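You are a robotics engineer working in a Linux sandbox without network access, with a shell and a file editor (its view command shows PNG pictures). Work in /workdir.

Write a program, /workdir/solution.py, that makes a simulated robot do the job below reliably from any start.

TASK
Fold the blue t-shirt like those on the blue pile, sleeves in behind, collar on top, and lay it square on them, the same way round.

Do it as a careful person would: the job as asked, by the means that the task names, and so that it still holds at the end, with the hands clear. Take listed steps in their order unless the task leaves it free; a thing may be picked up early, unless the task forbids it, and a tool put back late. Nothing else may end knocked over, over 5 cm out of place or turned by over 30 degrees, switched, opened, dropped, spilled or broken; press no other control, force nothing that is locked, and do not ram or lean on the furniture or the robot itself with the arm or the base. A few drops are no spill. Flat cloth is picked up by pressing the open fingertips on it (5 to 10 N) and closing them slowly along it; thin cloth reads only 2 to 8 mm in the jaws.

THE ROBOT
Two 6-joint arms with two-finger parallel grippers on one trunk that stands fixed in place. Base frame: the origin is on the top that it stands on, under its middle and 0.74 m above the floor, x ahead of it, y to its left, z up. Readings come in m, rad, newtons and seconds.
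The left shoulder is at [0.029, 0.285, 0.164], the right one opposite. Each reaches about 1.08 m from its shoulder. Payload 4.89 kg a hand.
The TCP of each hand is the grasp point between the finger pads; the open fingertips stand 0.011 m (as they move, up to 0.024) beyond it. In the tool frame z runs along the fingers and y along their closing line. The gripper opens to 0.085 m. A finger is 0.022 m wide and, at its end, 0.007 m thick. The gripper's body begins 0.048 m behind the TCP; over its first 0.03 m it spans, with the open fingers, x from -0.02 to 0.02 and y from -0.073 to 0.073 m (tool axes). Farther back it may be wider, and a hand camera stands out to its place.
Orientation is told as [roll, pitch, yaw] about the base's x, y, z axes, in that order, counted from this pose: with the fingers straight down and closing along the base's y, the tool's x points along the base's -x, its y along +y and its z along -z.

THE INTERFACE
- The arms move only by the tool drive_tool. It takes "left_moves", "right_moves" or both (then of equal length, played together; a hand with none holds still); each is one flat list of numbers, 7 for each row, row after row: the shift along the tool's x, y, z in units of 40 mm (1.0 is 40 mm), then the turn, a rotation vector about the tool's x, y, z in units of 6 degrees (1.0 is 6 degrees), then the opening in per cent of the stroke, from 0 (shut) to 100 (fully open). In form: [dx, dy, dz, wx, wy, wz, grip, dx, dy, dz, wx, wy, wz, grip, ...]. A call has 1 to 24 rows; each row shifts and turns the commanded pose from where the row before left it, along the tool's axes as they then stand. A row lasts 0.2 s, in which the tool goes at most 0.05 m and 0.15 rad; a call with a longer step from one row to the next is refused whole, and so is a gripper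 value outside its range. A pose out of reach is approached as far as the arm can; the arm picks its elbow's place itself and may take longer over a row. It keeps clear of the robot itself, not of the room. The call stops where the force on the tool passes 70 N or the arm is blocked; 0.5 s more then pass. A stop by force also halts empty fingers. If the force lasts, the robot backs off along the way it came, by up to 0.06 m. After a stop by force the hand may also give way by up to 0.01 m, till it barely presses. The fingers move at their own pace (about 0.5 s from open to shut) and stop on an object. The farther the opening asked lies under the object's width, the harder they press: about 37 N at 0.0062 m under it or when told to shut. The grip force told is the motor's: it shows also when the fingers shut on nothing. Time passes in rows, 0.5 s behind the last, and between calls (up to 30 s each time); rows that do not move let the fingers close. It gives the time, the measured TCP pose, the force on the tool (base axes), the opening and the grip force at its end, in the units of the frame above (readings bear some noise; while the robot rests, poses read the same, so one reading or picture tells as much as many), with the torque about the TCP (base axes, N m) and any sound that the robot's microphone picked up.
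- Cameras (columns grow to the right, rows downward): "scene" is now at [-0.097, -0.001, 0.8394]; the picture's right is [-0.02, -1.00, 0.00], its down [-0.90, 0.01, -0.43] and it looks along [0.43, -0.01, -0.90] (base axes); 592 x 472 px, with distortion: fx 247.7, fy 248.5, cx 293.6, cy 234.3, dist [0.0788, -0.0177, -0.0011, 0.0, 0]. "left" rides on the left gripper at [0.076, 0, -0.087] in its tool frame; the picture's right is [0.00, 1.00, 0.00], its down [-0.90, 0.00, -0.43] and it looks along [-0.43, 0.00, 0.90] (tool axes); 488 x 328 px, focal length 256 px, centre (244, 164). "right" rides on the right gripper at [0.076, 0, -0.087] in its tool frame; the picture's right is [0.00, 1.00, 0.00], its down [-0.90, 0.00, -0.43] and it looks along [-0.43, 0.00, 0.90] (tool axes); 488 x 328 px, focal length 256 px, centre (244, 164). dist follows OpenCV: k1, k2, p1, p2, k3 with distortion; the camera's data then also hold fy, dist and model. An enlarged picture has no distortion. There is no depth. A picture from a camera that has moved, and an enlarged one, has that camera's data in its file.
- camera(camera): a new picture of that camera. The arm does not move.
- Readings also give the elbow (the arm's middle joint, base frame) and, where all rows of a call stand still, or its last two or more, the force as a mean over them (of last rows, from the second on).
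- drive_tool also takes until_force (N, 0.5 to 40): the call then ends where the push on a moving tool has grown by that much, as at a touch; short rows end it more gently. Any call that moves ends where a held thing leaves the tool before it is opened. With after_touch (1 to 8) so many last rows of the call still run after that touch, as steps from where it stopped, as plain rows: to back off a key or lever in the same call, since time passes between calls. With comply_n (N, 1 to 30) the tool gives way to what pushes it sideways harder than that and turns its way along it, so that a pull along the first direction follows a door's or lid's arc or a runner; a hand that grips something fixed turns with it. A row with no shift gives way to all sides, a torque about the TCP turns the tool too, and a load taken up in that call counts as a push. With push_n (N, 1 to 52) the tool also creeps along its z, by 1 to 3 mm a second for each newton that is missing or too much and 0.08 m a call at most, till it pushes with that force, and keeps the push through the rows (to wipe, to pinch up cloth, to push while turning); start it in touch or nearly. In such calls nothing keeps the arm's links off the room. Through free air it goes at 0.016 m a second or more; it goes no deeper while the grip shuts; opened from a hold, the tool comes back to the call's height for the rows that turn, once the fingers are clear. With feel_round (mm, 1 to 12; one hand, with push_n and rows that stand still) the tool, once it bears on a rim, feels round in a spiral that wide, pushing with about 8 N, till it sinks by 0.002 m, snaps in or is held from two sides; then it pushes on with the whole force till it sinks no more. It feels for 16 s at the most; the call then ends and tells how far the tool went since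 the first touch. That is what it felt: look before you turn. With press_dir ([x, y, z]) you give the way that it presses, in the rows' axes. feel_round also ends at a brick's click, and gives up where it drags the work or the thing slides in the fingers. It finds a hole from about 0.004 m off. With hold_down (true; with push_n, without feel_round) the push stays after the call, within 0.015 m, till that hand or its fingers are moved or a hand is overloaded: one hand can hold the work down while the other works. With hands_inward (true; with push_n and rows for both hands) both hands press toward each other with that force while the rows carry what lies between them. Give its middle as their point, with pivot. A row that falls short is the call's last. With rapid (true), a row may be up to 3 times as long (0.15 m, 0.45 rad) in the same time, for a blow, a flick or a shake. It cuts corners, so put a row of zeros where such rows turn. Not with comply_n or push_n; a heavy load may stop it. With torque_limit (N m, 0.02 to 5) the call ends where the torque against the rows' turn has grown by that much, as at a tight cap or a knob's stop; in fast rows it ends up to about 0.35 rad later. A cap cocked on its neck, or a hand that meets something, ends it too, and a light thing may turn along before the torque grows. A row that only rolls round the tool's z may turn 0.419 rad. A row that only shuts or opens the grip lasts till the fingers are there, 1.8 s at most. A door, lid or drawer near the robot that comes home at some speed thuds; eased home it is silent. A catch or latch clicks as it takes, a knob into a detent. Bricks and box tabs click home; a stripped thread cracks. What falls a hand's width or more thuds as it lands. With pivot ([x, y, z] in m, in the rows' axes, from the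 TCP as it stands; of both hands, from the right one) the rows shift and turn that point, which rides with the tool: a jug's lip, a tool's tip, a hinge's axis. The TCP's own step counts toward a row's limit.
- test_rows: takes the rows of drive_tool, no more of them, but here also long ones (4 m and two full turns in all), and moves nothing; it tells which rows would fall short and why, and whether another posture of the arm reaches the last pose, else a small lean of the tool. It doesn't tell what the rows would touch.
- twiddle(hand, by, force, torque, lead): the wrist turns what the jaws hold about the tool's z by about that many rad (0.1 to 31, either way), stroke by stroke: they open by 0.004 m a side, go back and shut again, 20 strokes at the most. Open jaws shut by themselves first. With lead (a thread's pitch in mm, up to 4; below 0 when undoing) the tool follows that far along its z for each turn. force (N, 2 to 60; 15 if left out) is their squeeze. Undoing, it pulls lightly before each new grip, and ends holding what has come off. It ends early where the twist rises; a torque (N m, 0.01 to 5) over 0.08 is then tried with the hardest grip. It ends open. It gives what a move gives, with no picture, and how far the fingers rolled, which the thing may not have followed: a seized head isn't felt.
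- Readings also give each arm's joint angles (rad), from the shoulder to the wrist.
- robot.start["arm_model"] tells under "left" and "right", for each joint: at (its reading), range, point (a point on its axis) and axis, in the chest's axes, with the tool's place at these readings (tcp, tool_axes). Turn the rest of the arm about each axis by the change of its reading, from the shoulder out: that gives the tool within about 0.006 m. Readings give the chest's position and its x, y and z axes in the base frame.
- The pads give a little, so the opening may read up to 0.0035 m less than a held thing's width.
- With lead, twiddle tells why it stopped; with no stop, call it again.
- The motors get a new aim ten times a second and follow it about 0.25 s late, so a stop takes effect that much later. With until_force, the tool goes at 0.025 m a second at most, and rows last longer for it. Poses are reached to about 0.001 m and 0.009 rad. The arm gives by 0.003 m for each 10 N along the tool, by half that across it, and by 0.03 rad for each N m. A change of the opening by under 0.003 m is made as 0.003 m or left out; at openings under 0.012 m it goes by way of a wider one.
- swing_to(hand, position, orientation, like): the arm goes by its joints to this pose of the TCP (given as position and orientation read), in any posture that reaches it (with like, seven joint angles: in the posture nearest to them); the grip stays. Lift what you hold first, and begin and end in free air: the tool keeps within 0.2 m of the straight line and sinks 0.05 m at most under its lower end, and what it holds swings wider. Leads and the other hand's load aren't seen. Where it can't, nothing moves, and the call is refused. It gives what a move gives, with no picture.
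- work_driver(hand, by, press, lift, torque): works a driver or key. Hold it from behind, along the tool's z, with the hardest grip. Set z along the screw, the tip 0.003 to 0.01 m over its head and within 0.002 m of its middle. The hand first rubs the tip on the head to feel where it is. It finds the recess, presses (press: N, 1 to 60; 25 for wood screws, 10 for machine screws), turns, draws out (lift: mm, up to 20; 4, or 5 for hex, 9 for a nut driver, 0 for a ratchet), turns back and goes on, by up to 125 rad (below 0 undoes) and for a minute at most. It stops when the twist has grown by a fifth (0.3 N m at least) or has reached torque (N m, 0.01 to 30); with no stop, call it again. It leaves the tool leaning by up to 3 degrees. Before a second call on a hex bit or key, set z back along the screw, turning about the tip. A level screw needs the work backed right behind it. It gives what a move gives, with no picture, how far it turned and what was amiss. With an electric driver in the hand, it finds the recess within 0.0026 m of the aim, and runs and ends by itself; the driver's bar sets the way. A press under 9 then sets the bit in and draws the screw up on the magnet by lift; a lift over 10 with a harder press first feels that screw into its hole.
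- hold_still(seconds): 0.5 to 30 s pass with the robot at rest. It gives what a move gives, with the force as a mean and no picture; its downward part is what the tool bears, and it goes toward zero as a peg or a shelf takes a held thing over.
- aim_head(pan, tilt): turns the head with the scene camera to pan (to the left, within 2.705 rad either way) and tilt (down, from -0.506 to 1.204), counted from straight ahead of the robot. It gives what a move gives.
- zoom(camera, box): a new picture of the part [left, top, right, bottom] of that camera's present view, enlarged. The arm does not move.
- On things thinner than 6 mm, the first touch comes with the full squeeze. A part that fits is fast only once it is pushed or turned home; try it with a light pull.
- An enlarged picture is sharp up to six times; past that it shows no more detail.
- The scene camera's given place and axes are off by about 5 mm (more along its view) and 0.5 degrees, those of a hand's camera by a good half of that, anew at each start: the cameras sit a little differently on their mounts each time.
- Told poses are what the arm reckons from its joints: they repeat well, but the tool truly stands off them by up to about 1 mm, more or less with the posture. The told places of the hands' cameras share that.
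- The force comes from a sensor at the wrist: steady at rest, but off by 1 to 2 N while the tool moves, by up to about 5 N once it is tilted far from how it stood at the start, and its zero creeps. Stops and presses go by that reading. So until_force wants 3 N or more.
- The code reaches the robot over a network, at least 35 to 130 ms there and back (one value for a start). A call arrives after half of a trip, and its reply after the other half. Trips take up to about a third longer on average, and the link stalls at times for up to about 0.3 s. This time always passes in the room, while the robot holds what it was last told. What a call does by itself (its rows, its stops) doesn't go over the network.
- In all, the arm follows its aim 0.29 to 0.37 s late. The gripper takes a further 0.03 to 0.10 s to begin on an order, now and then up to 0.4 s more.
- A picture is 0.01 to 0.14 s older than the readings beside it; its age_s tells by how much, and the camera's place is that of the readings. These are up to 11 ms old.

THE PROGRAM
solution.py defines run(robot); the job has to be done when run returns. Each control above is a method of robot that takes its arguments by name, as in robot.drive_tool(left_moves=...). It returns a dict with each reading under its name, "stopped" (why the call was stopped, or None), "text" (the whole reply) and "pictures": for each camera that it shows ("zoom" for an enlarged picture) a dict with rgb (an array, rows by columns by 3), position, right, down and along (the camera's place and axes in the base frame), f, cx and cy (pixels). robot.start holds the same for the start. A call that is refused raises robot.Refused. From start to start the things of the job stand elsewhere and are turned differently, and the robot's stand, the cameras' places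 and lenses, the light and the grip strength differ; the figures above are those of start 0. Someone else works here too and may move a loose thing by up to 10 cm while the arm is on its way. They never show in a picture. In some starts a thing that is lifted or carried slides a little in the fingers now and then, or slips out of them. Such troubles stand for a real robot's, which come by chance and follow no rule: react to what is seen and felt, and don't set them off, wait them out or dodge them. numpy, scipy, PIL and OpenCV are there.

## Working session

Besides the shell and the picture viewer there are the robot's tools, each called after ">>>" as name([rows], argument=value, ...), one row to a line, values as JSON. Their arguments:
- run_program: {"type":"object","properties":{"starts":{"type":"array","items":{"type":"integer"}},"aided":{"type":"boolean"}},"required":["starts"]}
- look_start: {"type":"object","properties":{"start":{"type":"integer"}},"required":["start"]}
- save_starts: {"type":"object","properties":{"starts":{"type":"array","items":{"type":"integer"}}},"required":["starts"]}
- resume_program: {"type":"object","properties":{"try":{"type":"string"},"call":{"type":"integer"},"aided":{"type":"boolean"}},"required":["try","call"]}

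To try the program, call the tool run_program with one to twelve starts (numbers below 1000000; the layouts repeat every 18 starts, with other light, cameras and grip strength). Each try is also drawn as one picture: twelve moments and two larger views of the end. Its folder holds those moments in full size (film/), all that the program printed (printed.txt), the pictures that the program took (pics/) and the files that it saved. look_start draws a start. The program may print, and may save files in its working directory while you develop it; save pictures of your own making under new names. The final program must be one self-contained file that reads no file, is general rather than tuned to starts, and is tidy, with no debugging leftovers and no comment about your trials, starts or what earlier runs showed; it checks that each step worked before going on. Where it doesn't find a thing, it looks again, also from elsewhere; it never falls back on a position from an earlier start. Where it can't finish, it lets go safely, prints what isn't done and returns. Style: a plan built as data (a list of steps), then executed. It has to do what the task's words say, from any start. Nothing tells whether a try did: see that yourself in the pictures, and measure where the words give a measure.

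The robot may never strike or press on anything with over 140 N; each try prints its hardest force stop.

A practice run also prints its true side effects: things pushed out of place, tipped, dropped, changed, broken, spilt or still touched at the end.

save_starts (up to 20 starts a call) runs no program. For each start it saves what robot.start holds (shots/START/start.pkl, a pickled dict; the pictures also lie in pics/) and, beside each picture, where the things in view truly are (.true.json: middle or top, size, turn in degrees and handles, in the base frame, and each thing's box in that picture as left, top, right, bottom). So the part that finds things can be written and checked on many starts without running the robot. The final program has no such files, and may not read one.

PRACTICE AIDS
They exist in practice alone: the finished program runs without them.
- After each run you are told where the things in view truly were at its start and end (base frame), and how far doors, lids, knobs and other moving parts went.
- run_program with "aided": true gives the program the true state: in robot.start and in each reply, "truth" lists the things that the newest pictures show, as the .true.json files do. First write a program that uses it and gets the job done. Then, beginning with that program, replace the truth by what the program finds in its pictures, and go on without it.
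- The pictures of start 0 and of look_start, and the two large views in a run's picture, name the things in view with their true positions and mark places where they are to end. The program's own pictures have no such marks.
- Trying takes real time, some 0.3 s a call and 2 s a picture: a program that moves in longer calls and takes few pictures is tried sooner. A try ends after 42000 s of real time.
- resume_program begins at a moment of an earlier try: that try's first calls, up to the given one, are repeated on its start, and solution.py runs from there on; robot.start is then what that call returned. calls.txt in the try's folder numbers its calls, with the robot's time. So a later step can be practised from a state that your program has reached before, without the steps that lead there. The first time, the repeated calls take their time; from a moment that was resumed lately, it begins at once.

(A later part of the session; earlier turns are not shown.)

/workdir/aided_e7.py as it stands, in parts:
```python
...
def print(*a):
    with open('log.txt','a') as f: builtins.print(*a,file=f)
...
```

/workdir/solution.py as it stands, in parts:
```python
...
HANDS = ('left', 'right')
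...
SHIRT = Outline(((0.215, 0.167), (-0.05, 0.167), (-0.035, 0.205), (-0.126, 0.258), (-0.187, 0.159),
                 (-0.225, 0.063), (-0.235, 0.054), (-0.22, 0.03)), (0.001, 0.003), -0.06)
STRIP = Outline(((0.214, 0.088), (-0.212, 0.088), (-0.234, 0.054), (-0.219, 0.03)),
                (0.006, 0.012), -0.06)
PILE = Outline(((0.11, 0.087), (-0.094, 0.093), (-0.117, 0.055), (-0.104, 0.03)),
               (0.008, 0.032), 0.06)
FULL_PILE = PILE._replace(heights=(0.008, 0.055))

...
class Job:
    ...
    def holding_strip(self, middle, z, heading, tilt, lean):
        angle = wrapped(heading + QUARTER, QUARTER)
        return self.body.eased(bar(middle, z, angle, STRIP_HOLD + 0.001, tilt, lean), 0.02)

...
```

```bash
cd /workdir && python t3.py 17 | sed -n '/fold it in half/,$p' | cut -c1-130 | head -90; cp solution.py final_a.py; cp aided_e7.py solution.py; python chk.py | cut -c1-4,70-; cp final_a.py solution.py
```

```text
-- fold it in half and carry it
[0.48, -0.02, 0.05, -3.14, 0.0, -0.13, 0.0] [0.4, -0.02, 0.06, 0.0, 0.0, -0.35, 0.0]  41Lar
[0.48, -0.02, 0.1, -3.14, -0.0, -0.15, 0.0] [0.4, -0.02, 0.1, 0.0, 0.0, -0.37, 0.0]  51Lar
[0.48, -0.02, 0.15, -3.14, 0.0, -0.16, 0.0] [0.4, -0.02, 0.15, 0.0, 0.0, -0.38, 0.0]  58Lar
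[0.48, -0.02, 0.19, -3.14, 0.0, -0.18, 0.0] [0.4, -0.02, 0.19, 0.0, 0.0, -0.4, 0.0]  62Lar
[0.48, -0.02, 0.24, -3.14, -0.0, -0.19, 0.0] [0.4, -0.02, 0.24, 0.0, 0.0, -0.41, 0.0]  63Lar
[0.47, 0.0, 0.24, -3.02, -0.03, -0.19, 0.0] [0.4, -0.0, 0.24, 0.12, 0.03, -0.41, 0.0]  58Lar
[0.47, 0.03, 0.25, -2.9, -0.07, -0.19, 0.0] [0.39, 0.01, 0.25, 0.24, 0.07, -0.41, 0.0]  54Lar
[0.46, 0.06, 0.26, -2.78, -0.1, -0.19, 0.0] [0.39, 0.03, 0.26, 0.37, 0.1, -0.41, 0.0]  52Lar
[0.45, 0.08, 0.26, -2.65, -0.13, -0.19, 0.0] [0.39, 0.05, 0.26, 0.49, 0.13, -0.41, 0.0]  51Lar
[0.44, 0.11, 0.27, -2.53, -0.17, -0.19, 0.0] [0.39, 0.07, 0.27, 0.61, 0.17, -0.41, 0.0]  51Lar
[0.44, 0.14, 0.28, -2.41, -0.2, -0.19, 0.0] [0.38, 0.09, 0.28, 0.73, 0.2, -0.41, 0.0]  52Lar
[0.43, 0.17, 0.29, -2.29, -0.23, -0.19, 0.0] [0.38, 0.11, 0.29, 0.86, 0.23, -0.41, 0.0]  54Lar
[0.42, 0.19, 0.29, -2.16, -0.27, -0.19, 0.0] [0.38, 0.13, 0.29, 0.98, 0.27, -0.41, 0.0]  58Lar
[0.41, 0.22, 0.3, -2.04, -0.3, -0.19, 0.0] [0.38, 0.15, 0.3, 1.1, 0.3, -0.41, 0.0]  63Lar
-- lay it on the pile
[0.4, 0.24, 0.3, -1.94, -0.36, -0.17, 0.0] [0.37, 0.17, 0.3, 1.2, 0.36, -0.42, 0.0]  60Lar
[0.38, 0.26, 0.3, -1.83, -0.41, -0.15, 0.0] [0.36, 0.19, 0.3, 1.31, 0.41, -0.42, 0.0]  58Lar
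[0.36, 0.29, 0.3, -1.73, -0.47, -0.13, 0.0] [0.35, 0.21, 0.3, 1.41, 0.47, -0.43, 0.0]  57Lar
[0.35, 0.31, 0.29, -1.62, -0.53, -0.11, 0.0] [0.34, 0.23, 0.29, 1.52, 0.53, -0.43, 0.0]  57Lar
[0.33, 0.33, 0.29, -1.52, -0.59, -0.09, 0.0] [0.33, 0.25, 0.29, 1.62, 0.59, -0.44, 0.0]  57Lar
[0.31, 0.35, 0.29, -1.41, -0.64, -0.07, 0.0] [0.33, 0.28, 0.29, 1.73, 0.64, -0.44, 0.0]  59Lar
[0.3, 0.38, 0.29, -1.31, -0.7, -0.05, 0.0] [0.32, 0.3, 0.29, 1.83, 0.7, -0.45, 0.0]  61Lar
[0.28, 0.39, 0.28, -1.31, -0.72, -0.04, 0.0] [0.3, 0.31, 0.28, 1.83, 0.72, -0.48, 0.0]  61Lar
[0.26, 0.41, 0.27, -1.31, -0.75, -0.03, 0.0] [0.28, 0.33, 0.27, 1.83, 0.75, -0.5, 0.0]  62Lar
[0.26, 0.41, 0.24, -1.31, -0.75, -0.03, 0.0] [0.28, 0.33, 0.24, 1.83, 0.75, -0.5, 0.0]  62Lar
[0.28, 0.41, 0.22, -1.31, -0.72, -0.06, 0.0] [0.3, 0.33, 0.22, 1.83, 0.72, -0.48, 0.0]  62Lar
[0.29, 0.42, 0.2, -1.31, -0.68, -0.08, 0.0] [0.32, 0.34, 0.2, 1.83, 0.68, -0.47, 0.0]  62Lar
[0.31, 0.42, 0.18, -1.31, -0.65, -0.1, 0.0] [0.33, 0.34, 0.18, 1.83, 0.65, -0.45, 0.0]  62Lar
[0.33, 0.43, 0.17, -1.31, -0.63, -0.13, 0.0] [0.35, 0.35, 0.17, 1.83, 0.63, -0.44, 0.0]  62Lar
[0.34, 0.43, 0.15, -1.31, -0.6, -0.15, 0.0] [0.37, 0.35, 0.15, 1.83, 0.6, -0.42, 0.0]  62Lar
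[0.36, 0.43, 0.13, -1.31, -0.6, -0.15, 0.0] [0.38, 0.36, 0.13, 1.83, 0.57, -0.41, 0.0]  58Rre
[0.38, 0.44, 0.11, -1.31, -0.6, -0.15, 0.0] [0.4, 0.36, 0.11, 1.83, 0.55, -0.4, 0.0]  50Rre
[0.4, 0.44, 0.1, -1.31, -0.6, -0.15, 0.0] [0.42, 0.37, 0.1, 1.83, 0.52, -0.39, 0.0]  42Rre
[0.42, 0.45, 0.08, -1.31, -0.6, -0.15, 0.0] [0.44, 0.37, 0.08, 1.83, 0.5, -0.38, 0.0]  33Rre
[0.42, 0.45, 0.07, -1.31, -0.6, -0.14, 0.0] [0.45, 0.37, 0.07, 1.83, 0.55, -0.42, 0.0]  27Rre
[0.43, 0.45, 0.06, -1.31, -0.6, -0.13, 0.0] [0.45, 0.37, 0.06, 1.83, 0.6, -0.45, 0.0]  20Rre
[0.43, 0.45, 0.06, -1.31, -0.6, -0.13, 35.0] [0.45, 0.37, 0.06, 1.83, 0.6, -0.45, 35.0]  20Rre
[0.43, 0.45, 0.06, -1.31, -0.6, -0.13, 35.0] [0.45, 0.37, 0.06, 1.83, 0.6, -0.45, 35.0]  20Rre
[0.44, 0.46, 0.07, -1.31, -0.6, -0.13, 35.0] [0.46, 0.37, 0.07, 1.83, 0.6, -0.45, 35.0]  16Rre
[0.44, 0.46, 0.08, -1.31, -0.6, -0.13, 35.0] [0.47, 0.37, 0.07, 1.83, 0.6, -0.55, 35.0]  37Rre
[0.45, 0.46, 0.08, -1.31, -0.6, -0.13, 35.0] [0.47, 0.37, 0.08, 1.83, 0.5, -0.5, 35.0]  42Rre
[0.45, 0.46, 0.08, -1.31, -0.6, -0.13, 35.0] [0.47, 0.37, 0.08, 1.83, 0.45, -0.48, 35.0]  45Rre
[0.45, 0.46, 0.08, -1.31, -0.6, -0.13, 35.0] [0.47, 0.37, 0.08, 1.83, 0.52, -0.46, 35.0]  29Rre
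[0.45, 0.46, 0.08, -1.31, -0.6, -0.13, 35.0] [0.47, 0.37, 0.08, 1.83, 0.6, -0.45, 35.0]  11Rre
[0.46, 0.47, 0.1, -1.31, -0.6, -0.13, 35.0] [0.48, 0.36, 0.09, 1.83, 0.55, -0.5, 35.0]  27Rre
[0.47, 0.47, 0.11, -1.31, -0.6, -0.13, 35.0] [0.49, 0.36, 0.11, 1.83, 0.5, -0.55, 35.0]  41Rre
[0.47, 0.47, 0.14, -1.31, -0.6, -0.13, 35.0] [0.5, 0.35, 0.14, 1.83, 0.45, -0.55, 35.0]  41Rre
[0.48, 0.48, 0.17, -1.31, -0.6, -0.13, 35.0] [0.51, 0.35, 0.16, 1.83, 0.4, -0.55, 35.0]  40Rre
-- see that it lies square on the pile
[0.47, 0.47, 0.18, -1.24, -0.55, -0.09, 40.42] [0.51, 0.31, 0.17, 1.81, 0.37, -0.5, 40.42]  70Rre
[0.46, 0.47, 0.18, -1.17, -0.5, -0.04, 45.83] [0.5, 0.27, 0.17, 1.79, 0.33, -0.46, 45.83] 100Rre
[0.45, 0.46, 0.18, -1.11, -0.45, 0.0, 51.25] [0.5, 0.22, 0.18, 1.77, 0.3, -0.41, 51.25] 128Rre
[0.44, 0.46, 0.19, -1.04, -0.4, 0.05, 56.67] [0.5, 0.18, 0.18, 1.75, 0.27, -0.37, 56.67] 138Rwa
[0.43, 0.45, 0.19, -0.97, -0.35, 0.09, 62.08] [0.49, 0.14, 0.19, 1.72, 0.23, -0.32, 62.08] 141Rwa
[0.42, 0.44, 0.2, -0.9, -0.3, 0.14, 67.5] [0.49, 0.1, 0.19, 1.7, 0.2, -0.27, 67.5] 145Rwa
[0.41, 0.44, 0.2, -0.84, -0.25, 0.18, 72.92] [0.49, 0.06, 0.2, 1.68, 0.17, -0.23, 72.92] 150Rwa
[0.41, 0.43, 0.2, -0.77, -0.2, 0.22, 78.33] [0.48, 0.02, 0.2, 1.66, 0.13, -0.18, 78.33] 155Rwa
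[0.4, 0.43, 0.21, -0.7, -0.15, 0.27, 83.75] [0.48, -0.03, 0.21, 1.64, 0.1, -0.14, 83.75] 147Lwa
[0.39, 0.42, 0.21, -0.63, -0.1, 0.31, 89.17] [0.48, -0.07, 0.21, 1.61, 0.07, -0.09, 89.17] 139Lwa
[0.38, 0.41, 0.22, -0.57, -0.05, 0.36, 94.58] [0.47, -0.11, 0.22, 1.59, 0.03, -0.05, 94.58] 134Lwa
[0.37, 0.41, 0.22, -0.5, 0.0, 0.4, 100.0] [0.47, -0.15, 0.22, 1.57, 0.0, 0.0, 100.0] 132Lwa
 17 160Rwa|132Lwa| 66Lwa| 33Lma| 45Lma| 44Rwa|160Rwa| 32Lar| 32Lar| 41Lar| 11Rre|cloth  68| 70Rre 47s cpu2.5
 0 0c [-3.14, -0.0, -0.03] [0.0, 0.0, -0.27] [-0.6, -0.03] [0.6, -0.27] [-0.6, -0.03] [0.6, -0.27]
 1 0c [-3.14, -0.0, -0.09] [0.0, 0.0, -0.31] [-0.6, -0.09] [0.6, -0.31] [-0.6, -0.09] [0.3, -0.51]
 2 0c [-3.14, -0.0, -0.14] [0.0, 0.0, -0.34] [-0.6, -0.14] [0.6, -0.34] [-0.6, -0.14] [0.4, -0.44]
 3 0wall [-3.14, -0.0, -0.03] [0.0, 0.0, -0.27] [-0.6, -0.28] [0.6, -0.52] [-0.6, -0.08] [0.6, -0.32]
 4 0reac [-3.14, -0.0, -0.09] [0.0, 0.0, -0.31] [-0.6, -0.34] [0.6, -0.56] [-0.6, -0.14] [0.5, -0.46]
 5 0arm  [-3.14, -0.0, -0.14] [0.0, 0.0, -0.34] [-0.6, -0.38] [0.6, -0.59] [-0.6, -0.18] [0.6, -0.39]
 6 0c [-3.14, -0.0, -0.03] [0.0, 0.0, -0.27] [-0.6, -0.03] [0.6, -0.27] [-0.6, -0.03] [0.6, -0.27]
 7 0c [-3.14, -0.0, -0.09] [0.0, 0.0, -0.31] [-0.6, -0.09] [0.6, -0.31] [-0.6, -0.09] [0.4, -0.51]
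 8 0c [-3.14, -0.0, -0.14] [0.0, 0.0, -0.34] [-0.6, -0.14] [0.6, -0.34] [-0.6, -0.14] [0.6, -0.34]
 9 0reac [-3.14, -0.0, -0.03] [0.0, 0.0, -0.27] [-0.6, -0.28] [0.6, -0.52] [-0.6, -0.08] [0.6, -0.32]
10 0arm  [-3.14, -0.0, -0.09] [0.0, 0.0, -0.31] [-0.6, -0.34] [0.8, -0.46] [-0.6, -0.14] [0.6, -0.36]
11 0reac [-3.14, -0.0, -0.14] [0.0, 0.0, -0.34] [-0.6, -0.38] [0.6, -0.59] [-0.6, -0.18] [0.6, -0.39]
12 0c [-3.14, -0.0, -0.03] [0.0, 0.0, -0.27] [-0.6, -0.03] [0.6, -0.27] [-0.6, -0.03] [0.6, -0.27]
13 0c [-3.14, -0.0, -0.09] [0.0, 0.0, -0.31] [-0.6, -0.09] [0.6, -0.31] [-0.6, -0.09] [0.3, -0.51]
14 0  [-3.14, -0.0, -0.14] [0.0, 0.0, -0.34] [-0.6, -0.14] [0.6, -0.34] [-0.6, -0.14] [0.6, -0.34]
15 0reac [-3.14, -0.0, -0.03] [0.0, 0.0, -0.27] [-0.6, -0.28] [0.6, -0.52] [-0.6, -0.08] [0.4, -0.42]
16 0arm  [-3.14, -0.0, -0.09] [0.0, 0.0, -0.31] [-0.6, -0.34] [0.6, -0.56] [-0.6, -0.14] [0.6, -0.36]
17 0reac [-3.14, -0.0, -0.14] [0.0, 0.0, -0.34] [-0.6, -0.38] [0.6, -0.59] [-0.6, -0.18] [0.5, -0.39]
```

```bash
cd /workdir && python - <<'E'
s=open('solution.py').read()
def rep(a,b,n=1):
    global s
    assert s.count(a)==n,(a,s.count(a)); s=s.replace(a,b)
rep("STRIP_HOLD + 0.001, tilt, lean), 0.02)","STRIP_HOLD + 0.001, tilt, lean), 0.03)")
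rep("PILE._replace(heights=(0.008, 0.055))","PILE._replace(heights=(0.008, 0.055), print_at=0.048)")
open('solution.py','w').write(s)
E
cp solution.py final.py
cat > dev.py <<'E'


_plain_run, _plain_locate, _plain_fit = run, locate, fit
def _log(*a):
    with open('log.txt', 'a') as f: print(*a, file=f)
def fit(outline, views, place):
    r = _plain_fit(outline, views, place)
    _log('   fit', {id(SHIRT): 'shirt', id(STRIP): 'strip', id(PILE): 'pile', id(FULL_PILE): 'full'}[id(outline)], len(views), np.round(r[0], 4).tolist(), 'seen %.2f belied %.2f' % r[1:])
    return r
class _Spy:
    def __init__(s, r): s.r = r; s.start = r.start; s.Refused = r.Refused
    def __getattr__(s, k): return getattr(s.r, k)
    def drive_tool(s, **k):
        L = s.r.drive_tool(**k)
        extra = [(k, L[k]) for k in L if not k.startswith(('left_', 'right_', 'chest', 'head')) and k not in ('stopped', 'text', 't', 'truth', 'pictures')]
        _log('t=%.1f n=%d' % (L['t'], len(k['left_moves']) // 7), *['| %s F%s g%.1f' % (np.round(L[h + '_position'], 3).tolist(), np.round(L[h + '_ft_force']).astype(int).tolist(), 1000 * L[h + '_finger_gap']) for h in HANDS], 'EXTRA %s' % extra if extra else '')
        return L
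def run(robot): _plain_run(_Spy(robot))
E
python t3.py | head -19 | cut -c70-; cat final.py dev.py > solution.py; python -c "import solution"
```

```text
rry_|drape |inspec
2Lar| 58Lar|cloth 130| 86Rre 45s cpu0.3
1Lar| 29Rre|cloth  26| 68Rre 46s cpu1.5
1Lar| 26Rre|cloth 118| 72Rre 46s cpu0.5
1Lar| 58Lar|cloth  13| 87Lwa 46s cpu0.3
1Lar| 27Rre|cloth 103| 72Rre 46s cpu0.4
1Lar| 45Rre|cloth 112| 71Rre 45s cpu0.2
1Lar| 56Rre|cloth  95| 82Rre 45s cpu0.2
1Lar| 25Rre|cloth  91| 74Rre 46s cpu0.4
1Lar| 42Rre|cloth  62| 72Rre 46s cpu0.3
1Lar| 48Rre|cloth 131| 78Rre 45s cpu0.6
1Lar| 59Lar|cloth  12| 79Lwa 46s cpu0.4
1Lar| 30Rre|cloth 121| 67Rre 45s cpu0.3
1Lar| 59Lar|cloth  74|111Rre 45s cpu0.4
1Lar| 24Rre|cloth  72| 80Rre 46s cpu0.5
1Lar| 59Lar|cloth 127| 87Rre 46s cpu0.3
1Lar| 27Rre|cloth  67| 81Rre 46s cpu0.4
1Lar| 59Lar|cloth  37|104Lwa 45s cpu0.4
1Lar| 32Rre|cloth  68| 77Rre 46s cpu0.4
```

>>> run_program(starts=[1009,1010,1011,1013,1016,1018,1020,1021,1022,1023,1024,1025])

```text
start 1009: the program ran to its end; ended at 67 s after 34 calls; force stops 0; side effects: none; picture: runs/011_start1009/film.png
truly, at the start (base frame, m): blue t-shirt middle [0.309, 0.045, 0.002], its own corners (two of the hem, then the upper outer ends) [[0.54, -0.122, 0.002], [0.54, 0.211, 0.002], [0.194, 0.297, 0.003], [0.194, -0.207, 0.003]], the middle of its top edge [0.106, 0.045, 0.002], 100% lying open; folded blue t-shirt middle [0.316, 0.467, 0.031], turned 109.0 degrees; folded blue t-shirt middle [0.307, 0.457, 0.01], turned 107.0 degrees
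truly, at the end (base frame, m): blue t-shirt middle [0.331, 0.476, 0.056], its own corners (two of the hem, then the upper outer ends) [[0.263, 0.42, 0.049], [0.236, 0.489, 0.057], [0.302, 0.423, 0.067], [0.273, 0.465, 0.05]], the middle of its top edge [0.227, 0.442, 0.043], 29% lying open; folded blue t-shirt middle [0.316, 0.467, 0.031], turned 109.0 degrees; folded blue t-shirt middle [0.307, 0.457, 0.01], turned 107.0 degrees
The shirt lies folded on the pile.

start 1010: the program ran to its end; ended at 69 s after 34 calls; force stops 0; side effects: none; picture: runs/011_start1010/film.png
truly, at the start (base frame, m): blue t-shirt middle [0.306, -0.064, 0.002], its own corners (two of the hem, then the upper outer ends) [[0.536, -0.232, 0.002], [0.539, 0.101, 0.002], [0.193, 0.189, 0.003], [0.19, -0.315, 0.003]], the middle of its top edge [0.103, -0.063, 0.002], 100% lying open; folded blue t-shirt middle [0.394, 0.398, 0.031], turned 103.0 degrees; folded blue t-shirt middle [0.383, 0.385, 0.01], turned 100.0 degrees
truly, at the end (base frame, m): blue t-shirt middle [0.415, 0.405, 0.056], its own corners (two of the hem, then the upper outer ends) [[0.331, 0.349, 0.048], [0.323, 0.434, 0.048], [0.359, 0.375, 0.062], [0.373, 0.398, 0.046]], the middle of its top edge [0.312, 0.372, 0.044], 28% lying open; folded blue t-shirt middle [0.394, 0.398, 0.031], turned 103.0 degrees; folded blue t-shirt middle [0.383, 0.385, 0.01], turned 100.0 degrees
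The shirt lies folded on the pile.

start 1011: the program ran to its end; ended at 62 s after 34 calls; force stops 0; side effects: none; picture: runs/011_start1011/film.png
truly, at the start (base frame, m): blue t-shirt middle [0.287, -0.054, 0.002], its own corners (two of the hem, then the upper outer ends) [[0.538, -0.19, 0.002], [0.495, 0.141, 0.002], [0.141, 0.182, 0.003], [0.205, -0.319, 0.003]], the middle of its top edge [0.086, -0.08, 0.002], 100% lying open; folded blue t-shirt middle [0.305, 0.371, 0.031], turned 86.0 degrees
truly, at the end (base frame, m): blue t-shirt middle [0.325, 0.37, 0.057], its own corners (two of the hem, then the upper outer ends) [[0.232, 0.351, 0.05], [0.239, 0.428, 0.049], [0.283, 0.321, 0.056], [0.3, 0.418, 0.05]], the middle of its top edge [0.213, 0.37, 0.045], 27% lying open; folded blue t-shirt middle [0.305, 0.371, 0.031], turned 86.0 degrees; folded blue t-shirt middle [0.296, 0.372, 0.01], turned 83.0 degrees
The shirt lies folded on the pile.

start 1013: the program ran to its end; ended at 69 s after 34 calls; force stops 0; side effects: none; picture: runs/011_start1013/film.png
truly, at the start (base frame, m): blue t-shirt middle [0.309, -0.005, 0.002], its own corners (two of the hem, then the upper outer ends) [[0.54, -0.172, 0.002], [0.54, 0.161, 0.002], [0.194, 0.247, 0.003], [0.194, -0.257, 0.003]], the middle of its top edge [0.106, -0.005, 0.002], 100% lying open; folded blue t-shirt middle [0.396, 0.384, 0.031], turned 84.0 degrees; folded blue t-shirt middle [0.386, 0.386, 0.01], turned 81.0 degrees
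truly, at the end (base frame, m): blue t-shirt middle [0.417, 0.375, 0.055], its own corners (two of the hem, then the upper outer ends) [[0.325, 0.352, 0.046], [0.342, 0.454, 0.055], [0.373, 0.338, 0.056], [0.365, 0.409, 0.047]], the middle of its top edge [0.307, 0.384, 0.043], 28% lying open; folded blue t-shirt middle [0.396, 0.384, 0.031], turned 84.0 degrees; folded blue t-shirt middle [0.386, 0.386, 0.01], turned 81.0 degrees
The shirt lies folded on the pile.

start 1016: the program ran to its end; ended at 62 s after 34 calls; force stops 0; side effects: none; picture: runs/011_start1016/film.png
truly, at the start (base frame, m): blue t-shirt middle [0.287, -0.079, 0.002], its own corners (two of the hem, then the upper outer ends) [[0.53, -0.229, 0.002], [0.506, 0.103, 0.002], [0.155, 0.164, 0.003], [0.191, -0.339, 0.003]], the middle of its top edge [0.085, -0.094, 0.002], 100% lying open; folded blue t-shirt middle [0.347, 0.382, 0.031], turned 93.0 degrees; folded blue t-shirt middle [0.335, 0.376, 0.01], turned 91.0 degrees
truly, at the end (base frame, m): blue t-shirt middle [0.365, 0.383, 0.056], its own corners (two of the hem, then the upper outer ends) [[0.304, 0.357, 0.05], [0.265, 0.432, 0.051], [0.328, 0.345, 0.07], [0.322, 0.384, 0.054]], the middle of its top edge [0.259, 0.375, 0.043], 27% lying open; folded blue t-shirt middle [0.347, 0.382, 0.031], turned 93.0 degrees; folded blue t-shirt middle [0.335, 0.376, 0.01], turned 91.0 degrees
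The shirt lies folded on the pile.

start 1018: the program ran to its end; ended at 63 s after 34 calls; force stops 0; side effects: none; picture: runs/011_start1018/film.png
truly, at the start (base frame, m): blue t-shirt middle [0.279, -0.022, 0.002], its own corners (two of the hem, then the upper outer ends) [[0.521, -0.174, 0.002], [0.499, 0.159, 0.002], [0.148, 0.222, 0.003], [0.181, -0.282, 0.003]], the middle of its top edge [0.076, -0.035, 0.002], 100% lying open; folded blue t-shirt middle [0.299, 0.445, 0.031], turned 81.0 degrees; folded blue t-shirt middle [0.289, 0.448, 0.01], turned 78.0 degrees
truly, at the end (base frame, m): blue t-shirt middle [0.323, 0.443, 0.056], its own corners (two of the hem, then the upper outer ends) [[0.225, 0.422, 0.046], [0.245, 0.489, 0.054], [0.264, 0.416, 0.056], [0.28, 0.466, 0.06]], the middle of its top edge [0.212, 0.448, 0.043], 27% lying open; folded blue t-shirt middle [0.299, 0.445, 0.031], turned 81.0 degrees; folded blue t-shirt middle [0.289, 0.448, 0.01], turned 78.0 degrees
The shirt lies folded on the pile.

start 1020: the program ran to its end; ended at 67 s after 34 calls; force stops 0; side effects: none; picture: runs/011_start1020/film.png
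truly, at the start (base frame, m): blue t-shirt middle [0.309, -0.005, 0.002], its own corners (two of the hem, then the upper outer ends) [[0.54, -0.172, 0.002], [0.54, 0.161, 0.002], [0.194, 0.247, 0.003], [0.194, -0.257, 0.003]], the middle of its top edge [0.106, -0.005, 0.002], 100% lying open; folded blue t-shirt middle [0.359, 0.366, 0.031], turned 83.0 degrees; folded blue t-shirt middle [0.35, 0.37, 0.01], turned 80.0 degrees
truly, at the end (base frame, m): blue t-shirt middle [0.383, 0.366, 0.055], its own corners (two of the hem, then the upper outer ends) [[0.287, 0.339, 0.046], [0.306, 0.42, 0.047], [0.325, 0.336, 0.055], [0.342, 0.376, 0.046]], the middle of its top edge [0.267, 0.369, 0.043], 28% lying open; folded blue t-shirt middle [0.359, 0.366, 0.031], turned 83.0 degrees; folded blue t-shirt middle [0.35, 0.37, 0.01], turned 80.0 degrees
The shirt lies folded on the pile.

start 1021: the program ran to its end; ended at 67 s after 34 calls; force stops 0; side effects: none; picture: runs/011_start1021/film.png
truly, at the start (base frame, m): blue t-shirt middle [0.309, -0.005, 0.002], its own corners (two of the hem, then the upper outer ends) [[0.54, -0.172, 0.002], [0.54, 0.161, 0.002], [0.194, 0.247, 0.003], [0.194, -0.257, 0.003]], the middle of its top edge [0.106, -0.005, 0.002], 100% lying open; folded blue t-shirt middle [0.356, 0.4, 0.031], turned 116.0 degrees; folded blue t-shirt middle [0.349, 0.395, 0.01], turned 113.0 degrees
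truly, at the end (base frame, m): blue t-shirt middle [0.373, 0.41, 0.056], its own corners (two of the hem, then the upper outer ends) [[0.303, 0.354, 0.049], [0.289, 0.416, 0.057], [0.352, 0.354, 0.058], [0.301, 0.414, 0.059]], the middle of its top edge [0.28, 0.362, 0.043], 28% lying open; folded blue t-shirt middle [0.357, 0.4, 0.031], turned 116.0 degrees; folded blue t-shirt middle [0.349, 0.395, 0.01], turned 113.0 degrees
The shirt lies folded on the pile.

start 1022: the program ran to its end; ended at 66 s after 34 calls; force stops 0; side effects: none; picture: runs/011_start1022/film.png
truly, at the start (base frame, m): blue t-shirt middle [0.304, -0.078, 0.002], its own corners (two of the hem, then the upper outer ends) [[0.552, -0.218, 0.002], [0.516, 0.113, 0.002], [0.162, 0.16, 0.003], [0.218, -0.341, 0.003]], the middle of its top edge [0.102, -0.1, 0.002], 100% lying open; folded blue t-shirt middle [0.411, 0.4, 0.031], turned 77.0 degrees; folded blue t-shirt middle [0.401, 0.401, 0.01], turned 74.0 degrees
truly, at the end (base frame, m): blue t-shirt middle [0.43, 0.395, 0.056], its own corners (two of the hem, then the upper outer ends) [[0.332, 0.385, 0.046], [0.355, 0.458, 0.051], [0.377, 0.376, 0.056], [0.386, 0.405, 0.049]], the middle of its top edge [0.321, 0.413, 0.043], 27% lying open; folded blue t-shirt middle [0.411, 0.4, 0.031], turned 77.0 degrees; folded blue t-shirt middle [0.401, 0.401, 0.01], turned 74.0 degrees
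The shirt lies folded on the pile.

start 1023: the program ran to its end; ended at 71 s after 34 calls; force stops 0; side effects: none; picture: runs/011_start1023/film.png
truly, at the start (base frame, m): blue t-shirt middle [0.274, -0.036, 0.002], its own corners (two of the hem, then the upper outer ends) [[0.507, -0.2, 0.002], [0.504, 0.133, 0.002], [0.157, 0.215, 0.003], [0.162, -0.29, 0.003]], the middle of its top edge [0.071, -0.038, 0.002], 100% lying open; folded blue t-shirt middle [0.35, 0.389, 0.031], turned 113.0 degrees; folded blue t-shirt middle [0.342, 0.382, 0.01], turned 110.0 degrees
truly, at the end (base frame, m): blue t-shirt middle [0.363, 0.395, 0.056], its own corners (two of the hem, then the upper outer ends) [[0.292, 0.343, 0.044], [0.275, 0.389, 0.054], [0.337, 0.344, 0.066], [0.289, 0.401, 0.064]], the middle of its top edge [0.27, 0.352, 0.043], 28% lying open; folded blue t-shirt middle [0.35, 0.389, 0.031], turned 113.0 degrees; folded blue t-shirt middle [0.342, 0.382, 0.01], turned 110.0 degrees
The shirt lies folded on the pile.

start 1024: the program ran to its end; ended at 66 s after 34 calls; force stops 0; side effects: none; picture: runs/011_start1024/film.png
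truly, at the start (base frame, m): blue t-shirt middle [0.306, -0.027, 0.002], its own corners (two of the hem, then the upper outer ends) [[0.538, -0.192, 0.002], [0.536, 0.141, 0.002], [0.19, 0.224, 0.003], [0.193, -0.28, 0.003]], the middle of its top edge [0.103, -0.028, 0.002], 100% lying open; folded blue t-shirt middle [0.324, 0.398, 0.031], turned 77.0 degrees; folded blue t-shirt middle [0.315, 0.399, 0.01], turned 74.0 degrees
truly, at the end (base frame, m): blue t-shirt middle [0.343, 0.39, 0.056], its own corners (two of the hem, then the upper outer ends) [[0.235, 0.362, 0.046], [0.27, 0.455, 0.051], [0.28, 0.397, 0.059], [0.298, 0.421, 0.047]], the middle of its top edge [0.237, 0.401, 0.044], 29% lying open; folded blue t-shirt middle [0.324, 0.398, 0.031], turned 77.0 degrees; folded blue t-shirt middle [0.315, 0.399, 0.01], turned 74.0 degrees
The shirt lies folded on the pile.

start 1025: the program ran to its end; ended at 67 s after 34 calls; force stops 0; side effects: none; picture: runs/011_start1025/film.png
truly, at the start (base frame, m): blue t-shirt middle [0.298, -0.066, 0.002], its own corners (two of the hem, then the upper outer ends) [[0.529, -0.233, 0.002], [0.53, 0.1, 0.002], [0.184, 0.186, 0.003], [0.183, -0.318, 0.003]], the middle of its top edge [0.095, -0.066, 0.002], 100% lying open; folded blue t-shirt middle [0.349, 0.389, 0.031], turned 105.0 degrees; folded blue t-shirt middle [0.339, 0.377, 0.01], turned 103.0 degrees
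truly, at the end (base frame, m): blue t-shirt middle [0.366, 0.394, 0.055], its own corners (two of the hem, then the upper outer ends) [[0.286, 0.321, 0.054], [0.264, 0.412, 0.047], [0.326, 0.358, 0.058], [0.314, 0.38, 0.051]], the middle of its top edge [0.261, 0.365, 0.043], 28% lying open; folded blue t-shirt middle [0.349, 0.389, 0.031], turned 105.0 degrees; folded blue t-shirt middle [0.339, 0.377, 0.01], turned 103.0 degrees
The shirt lies folded on the pile.
```

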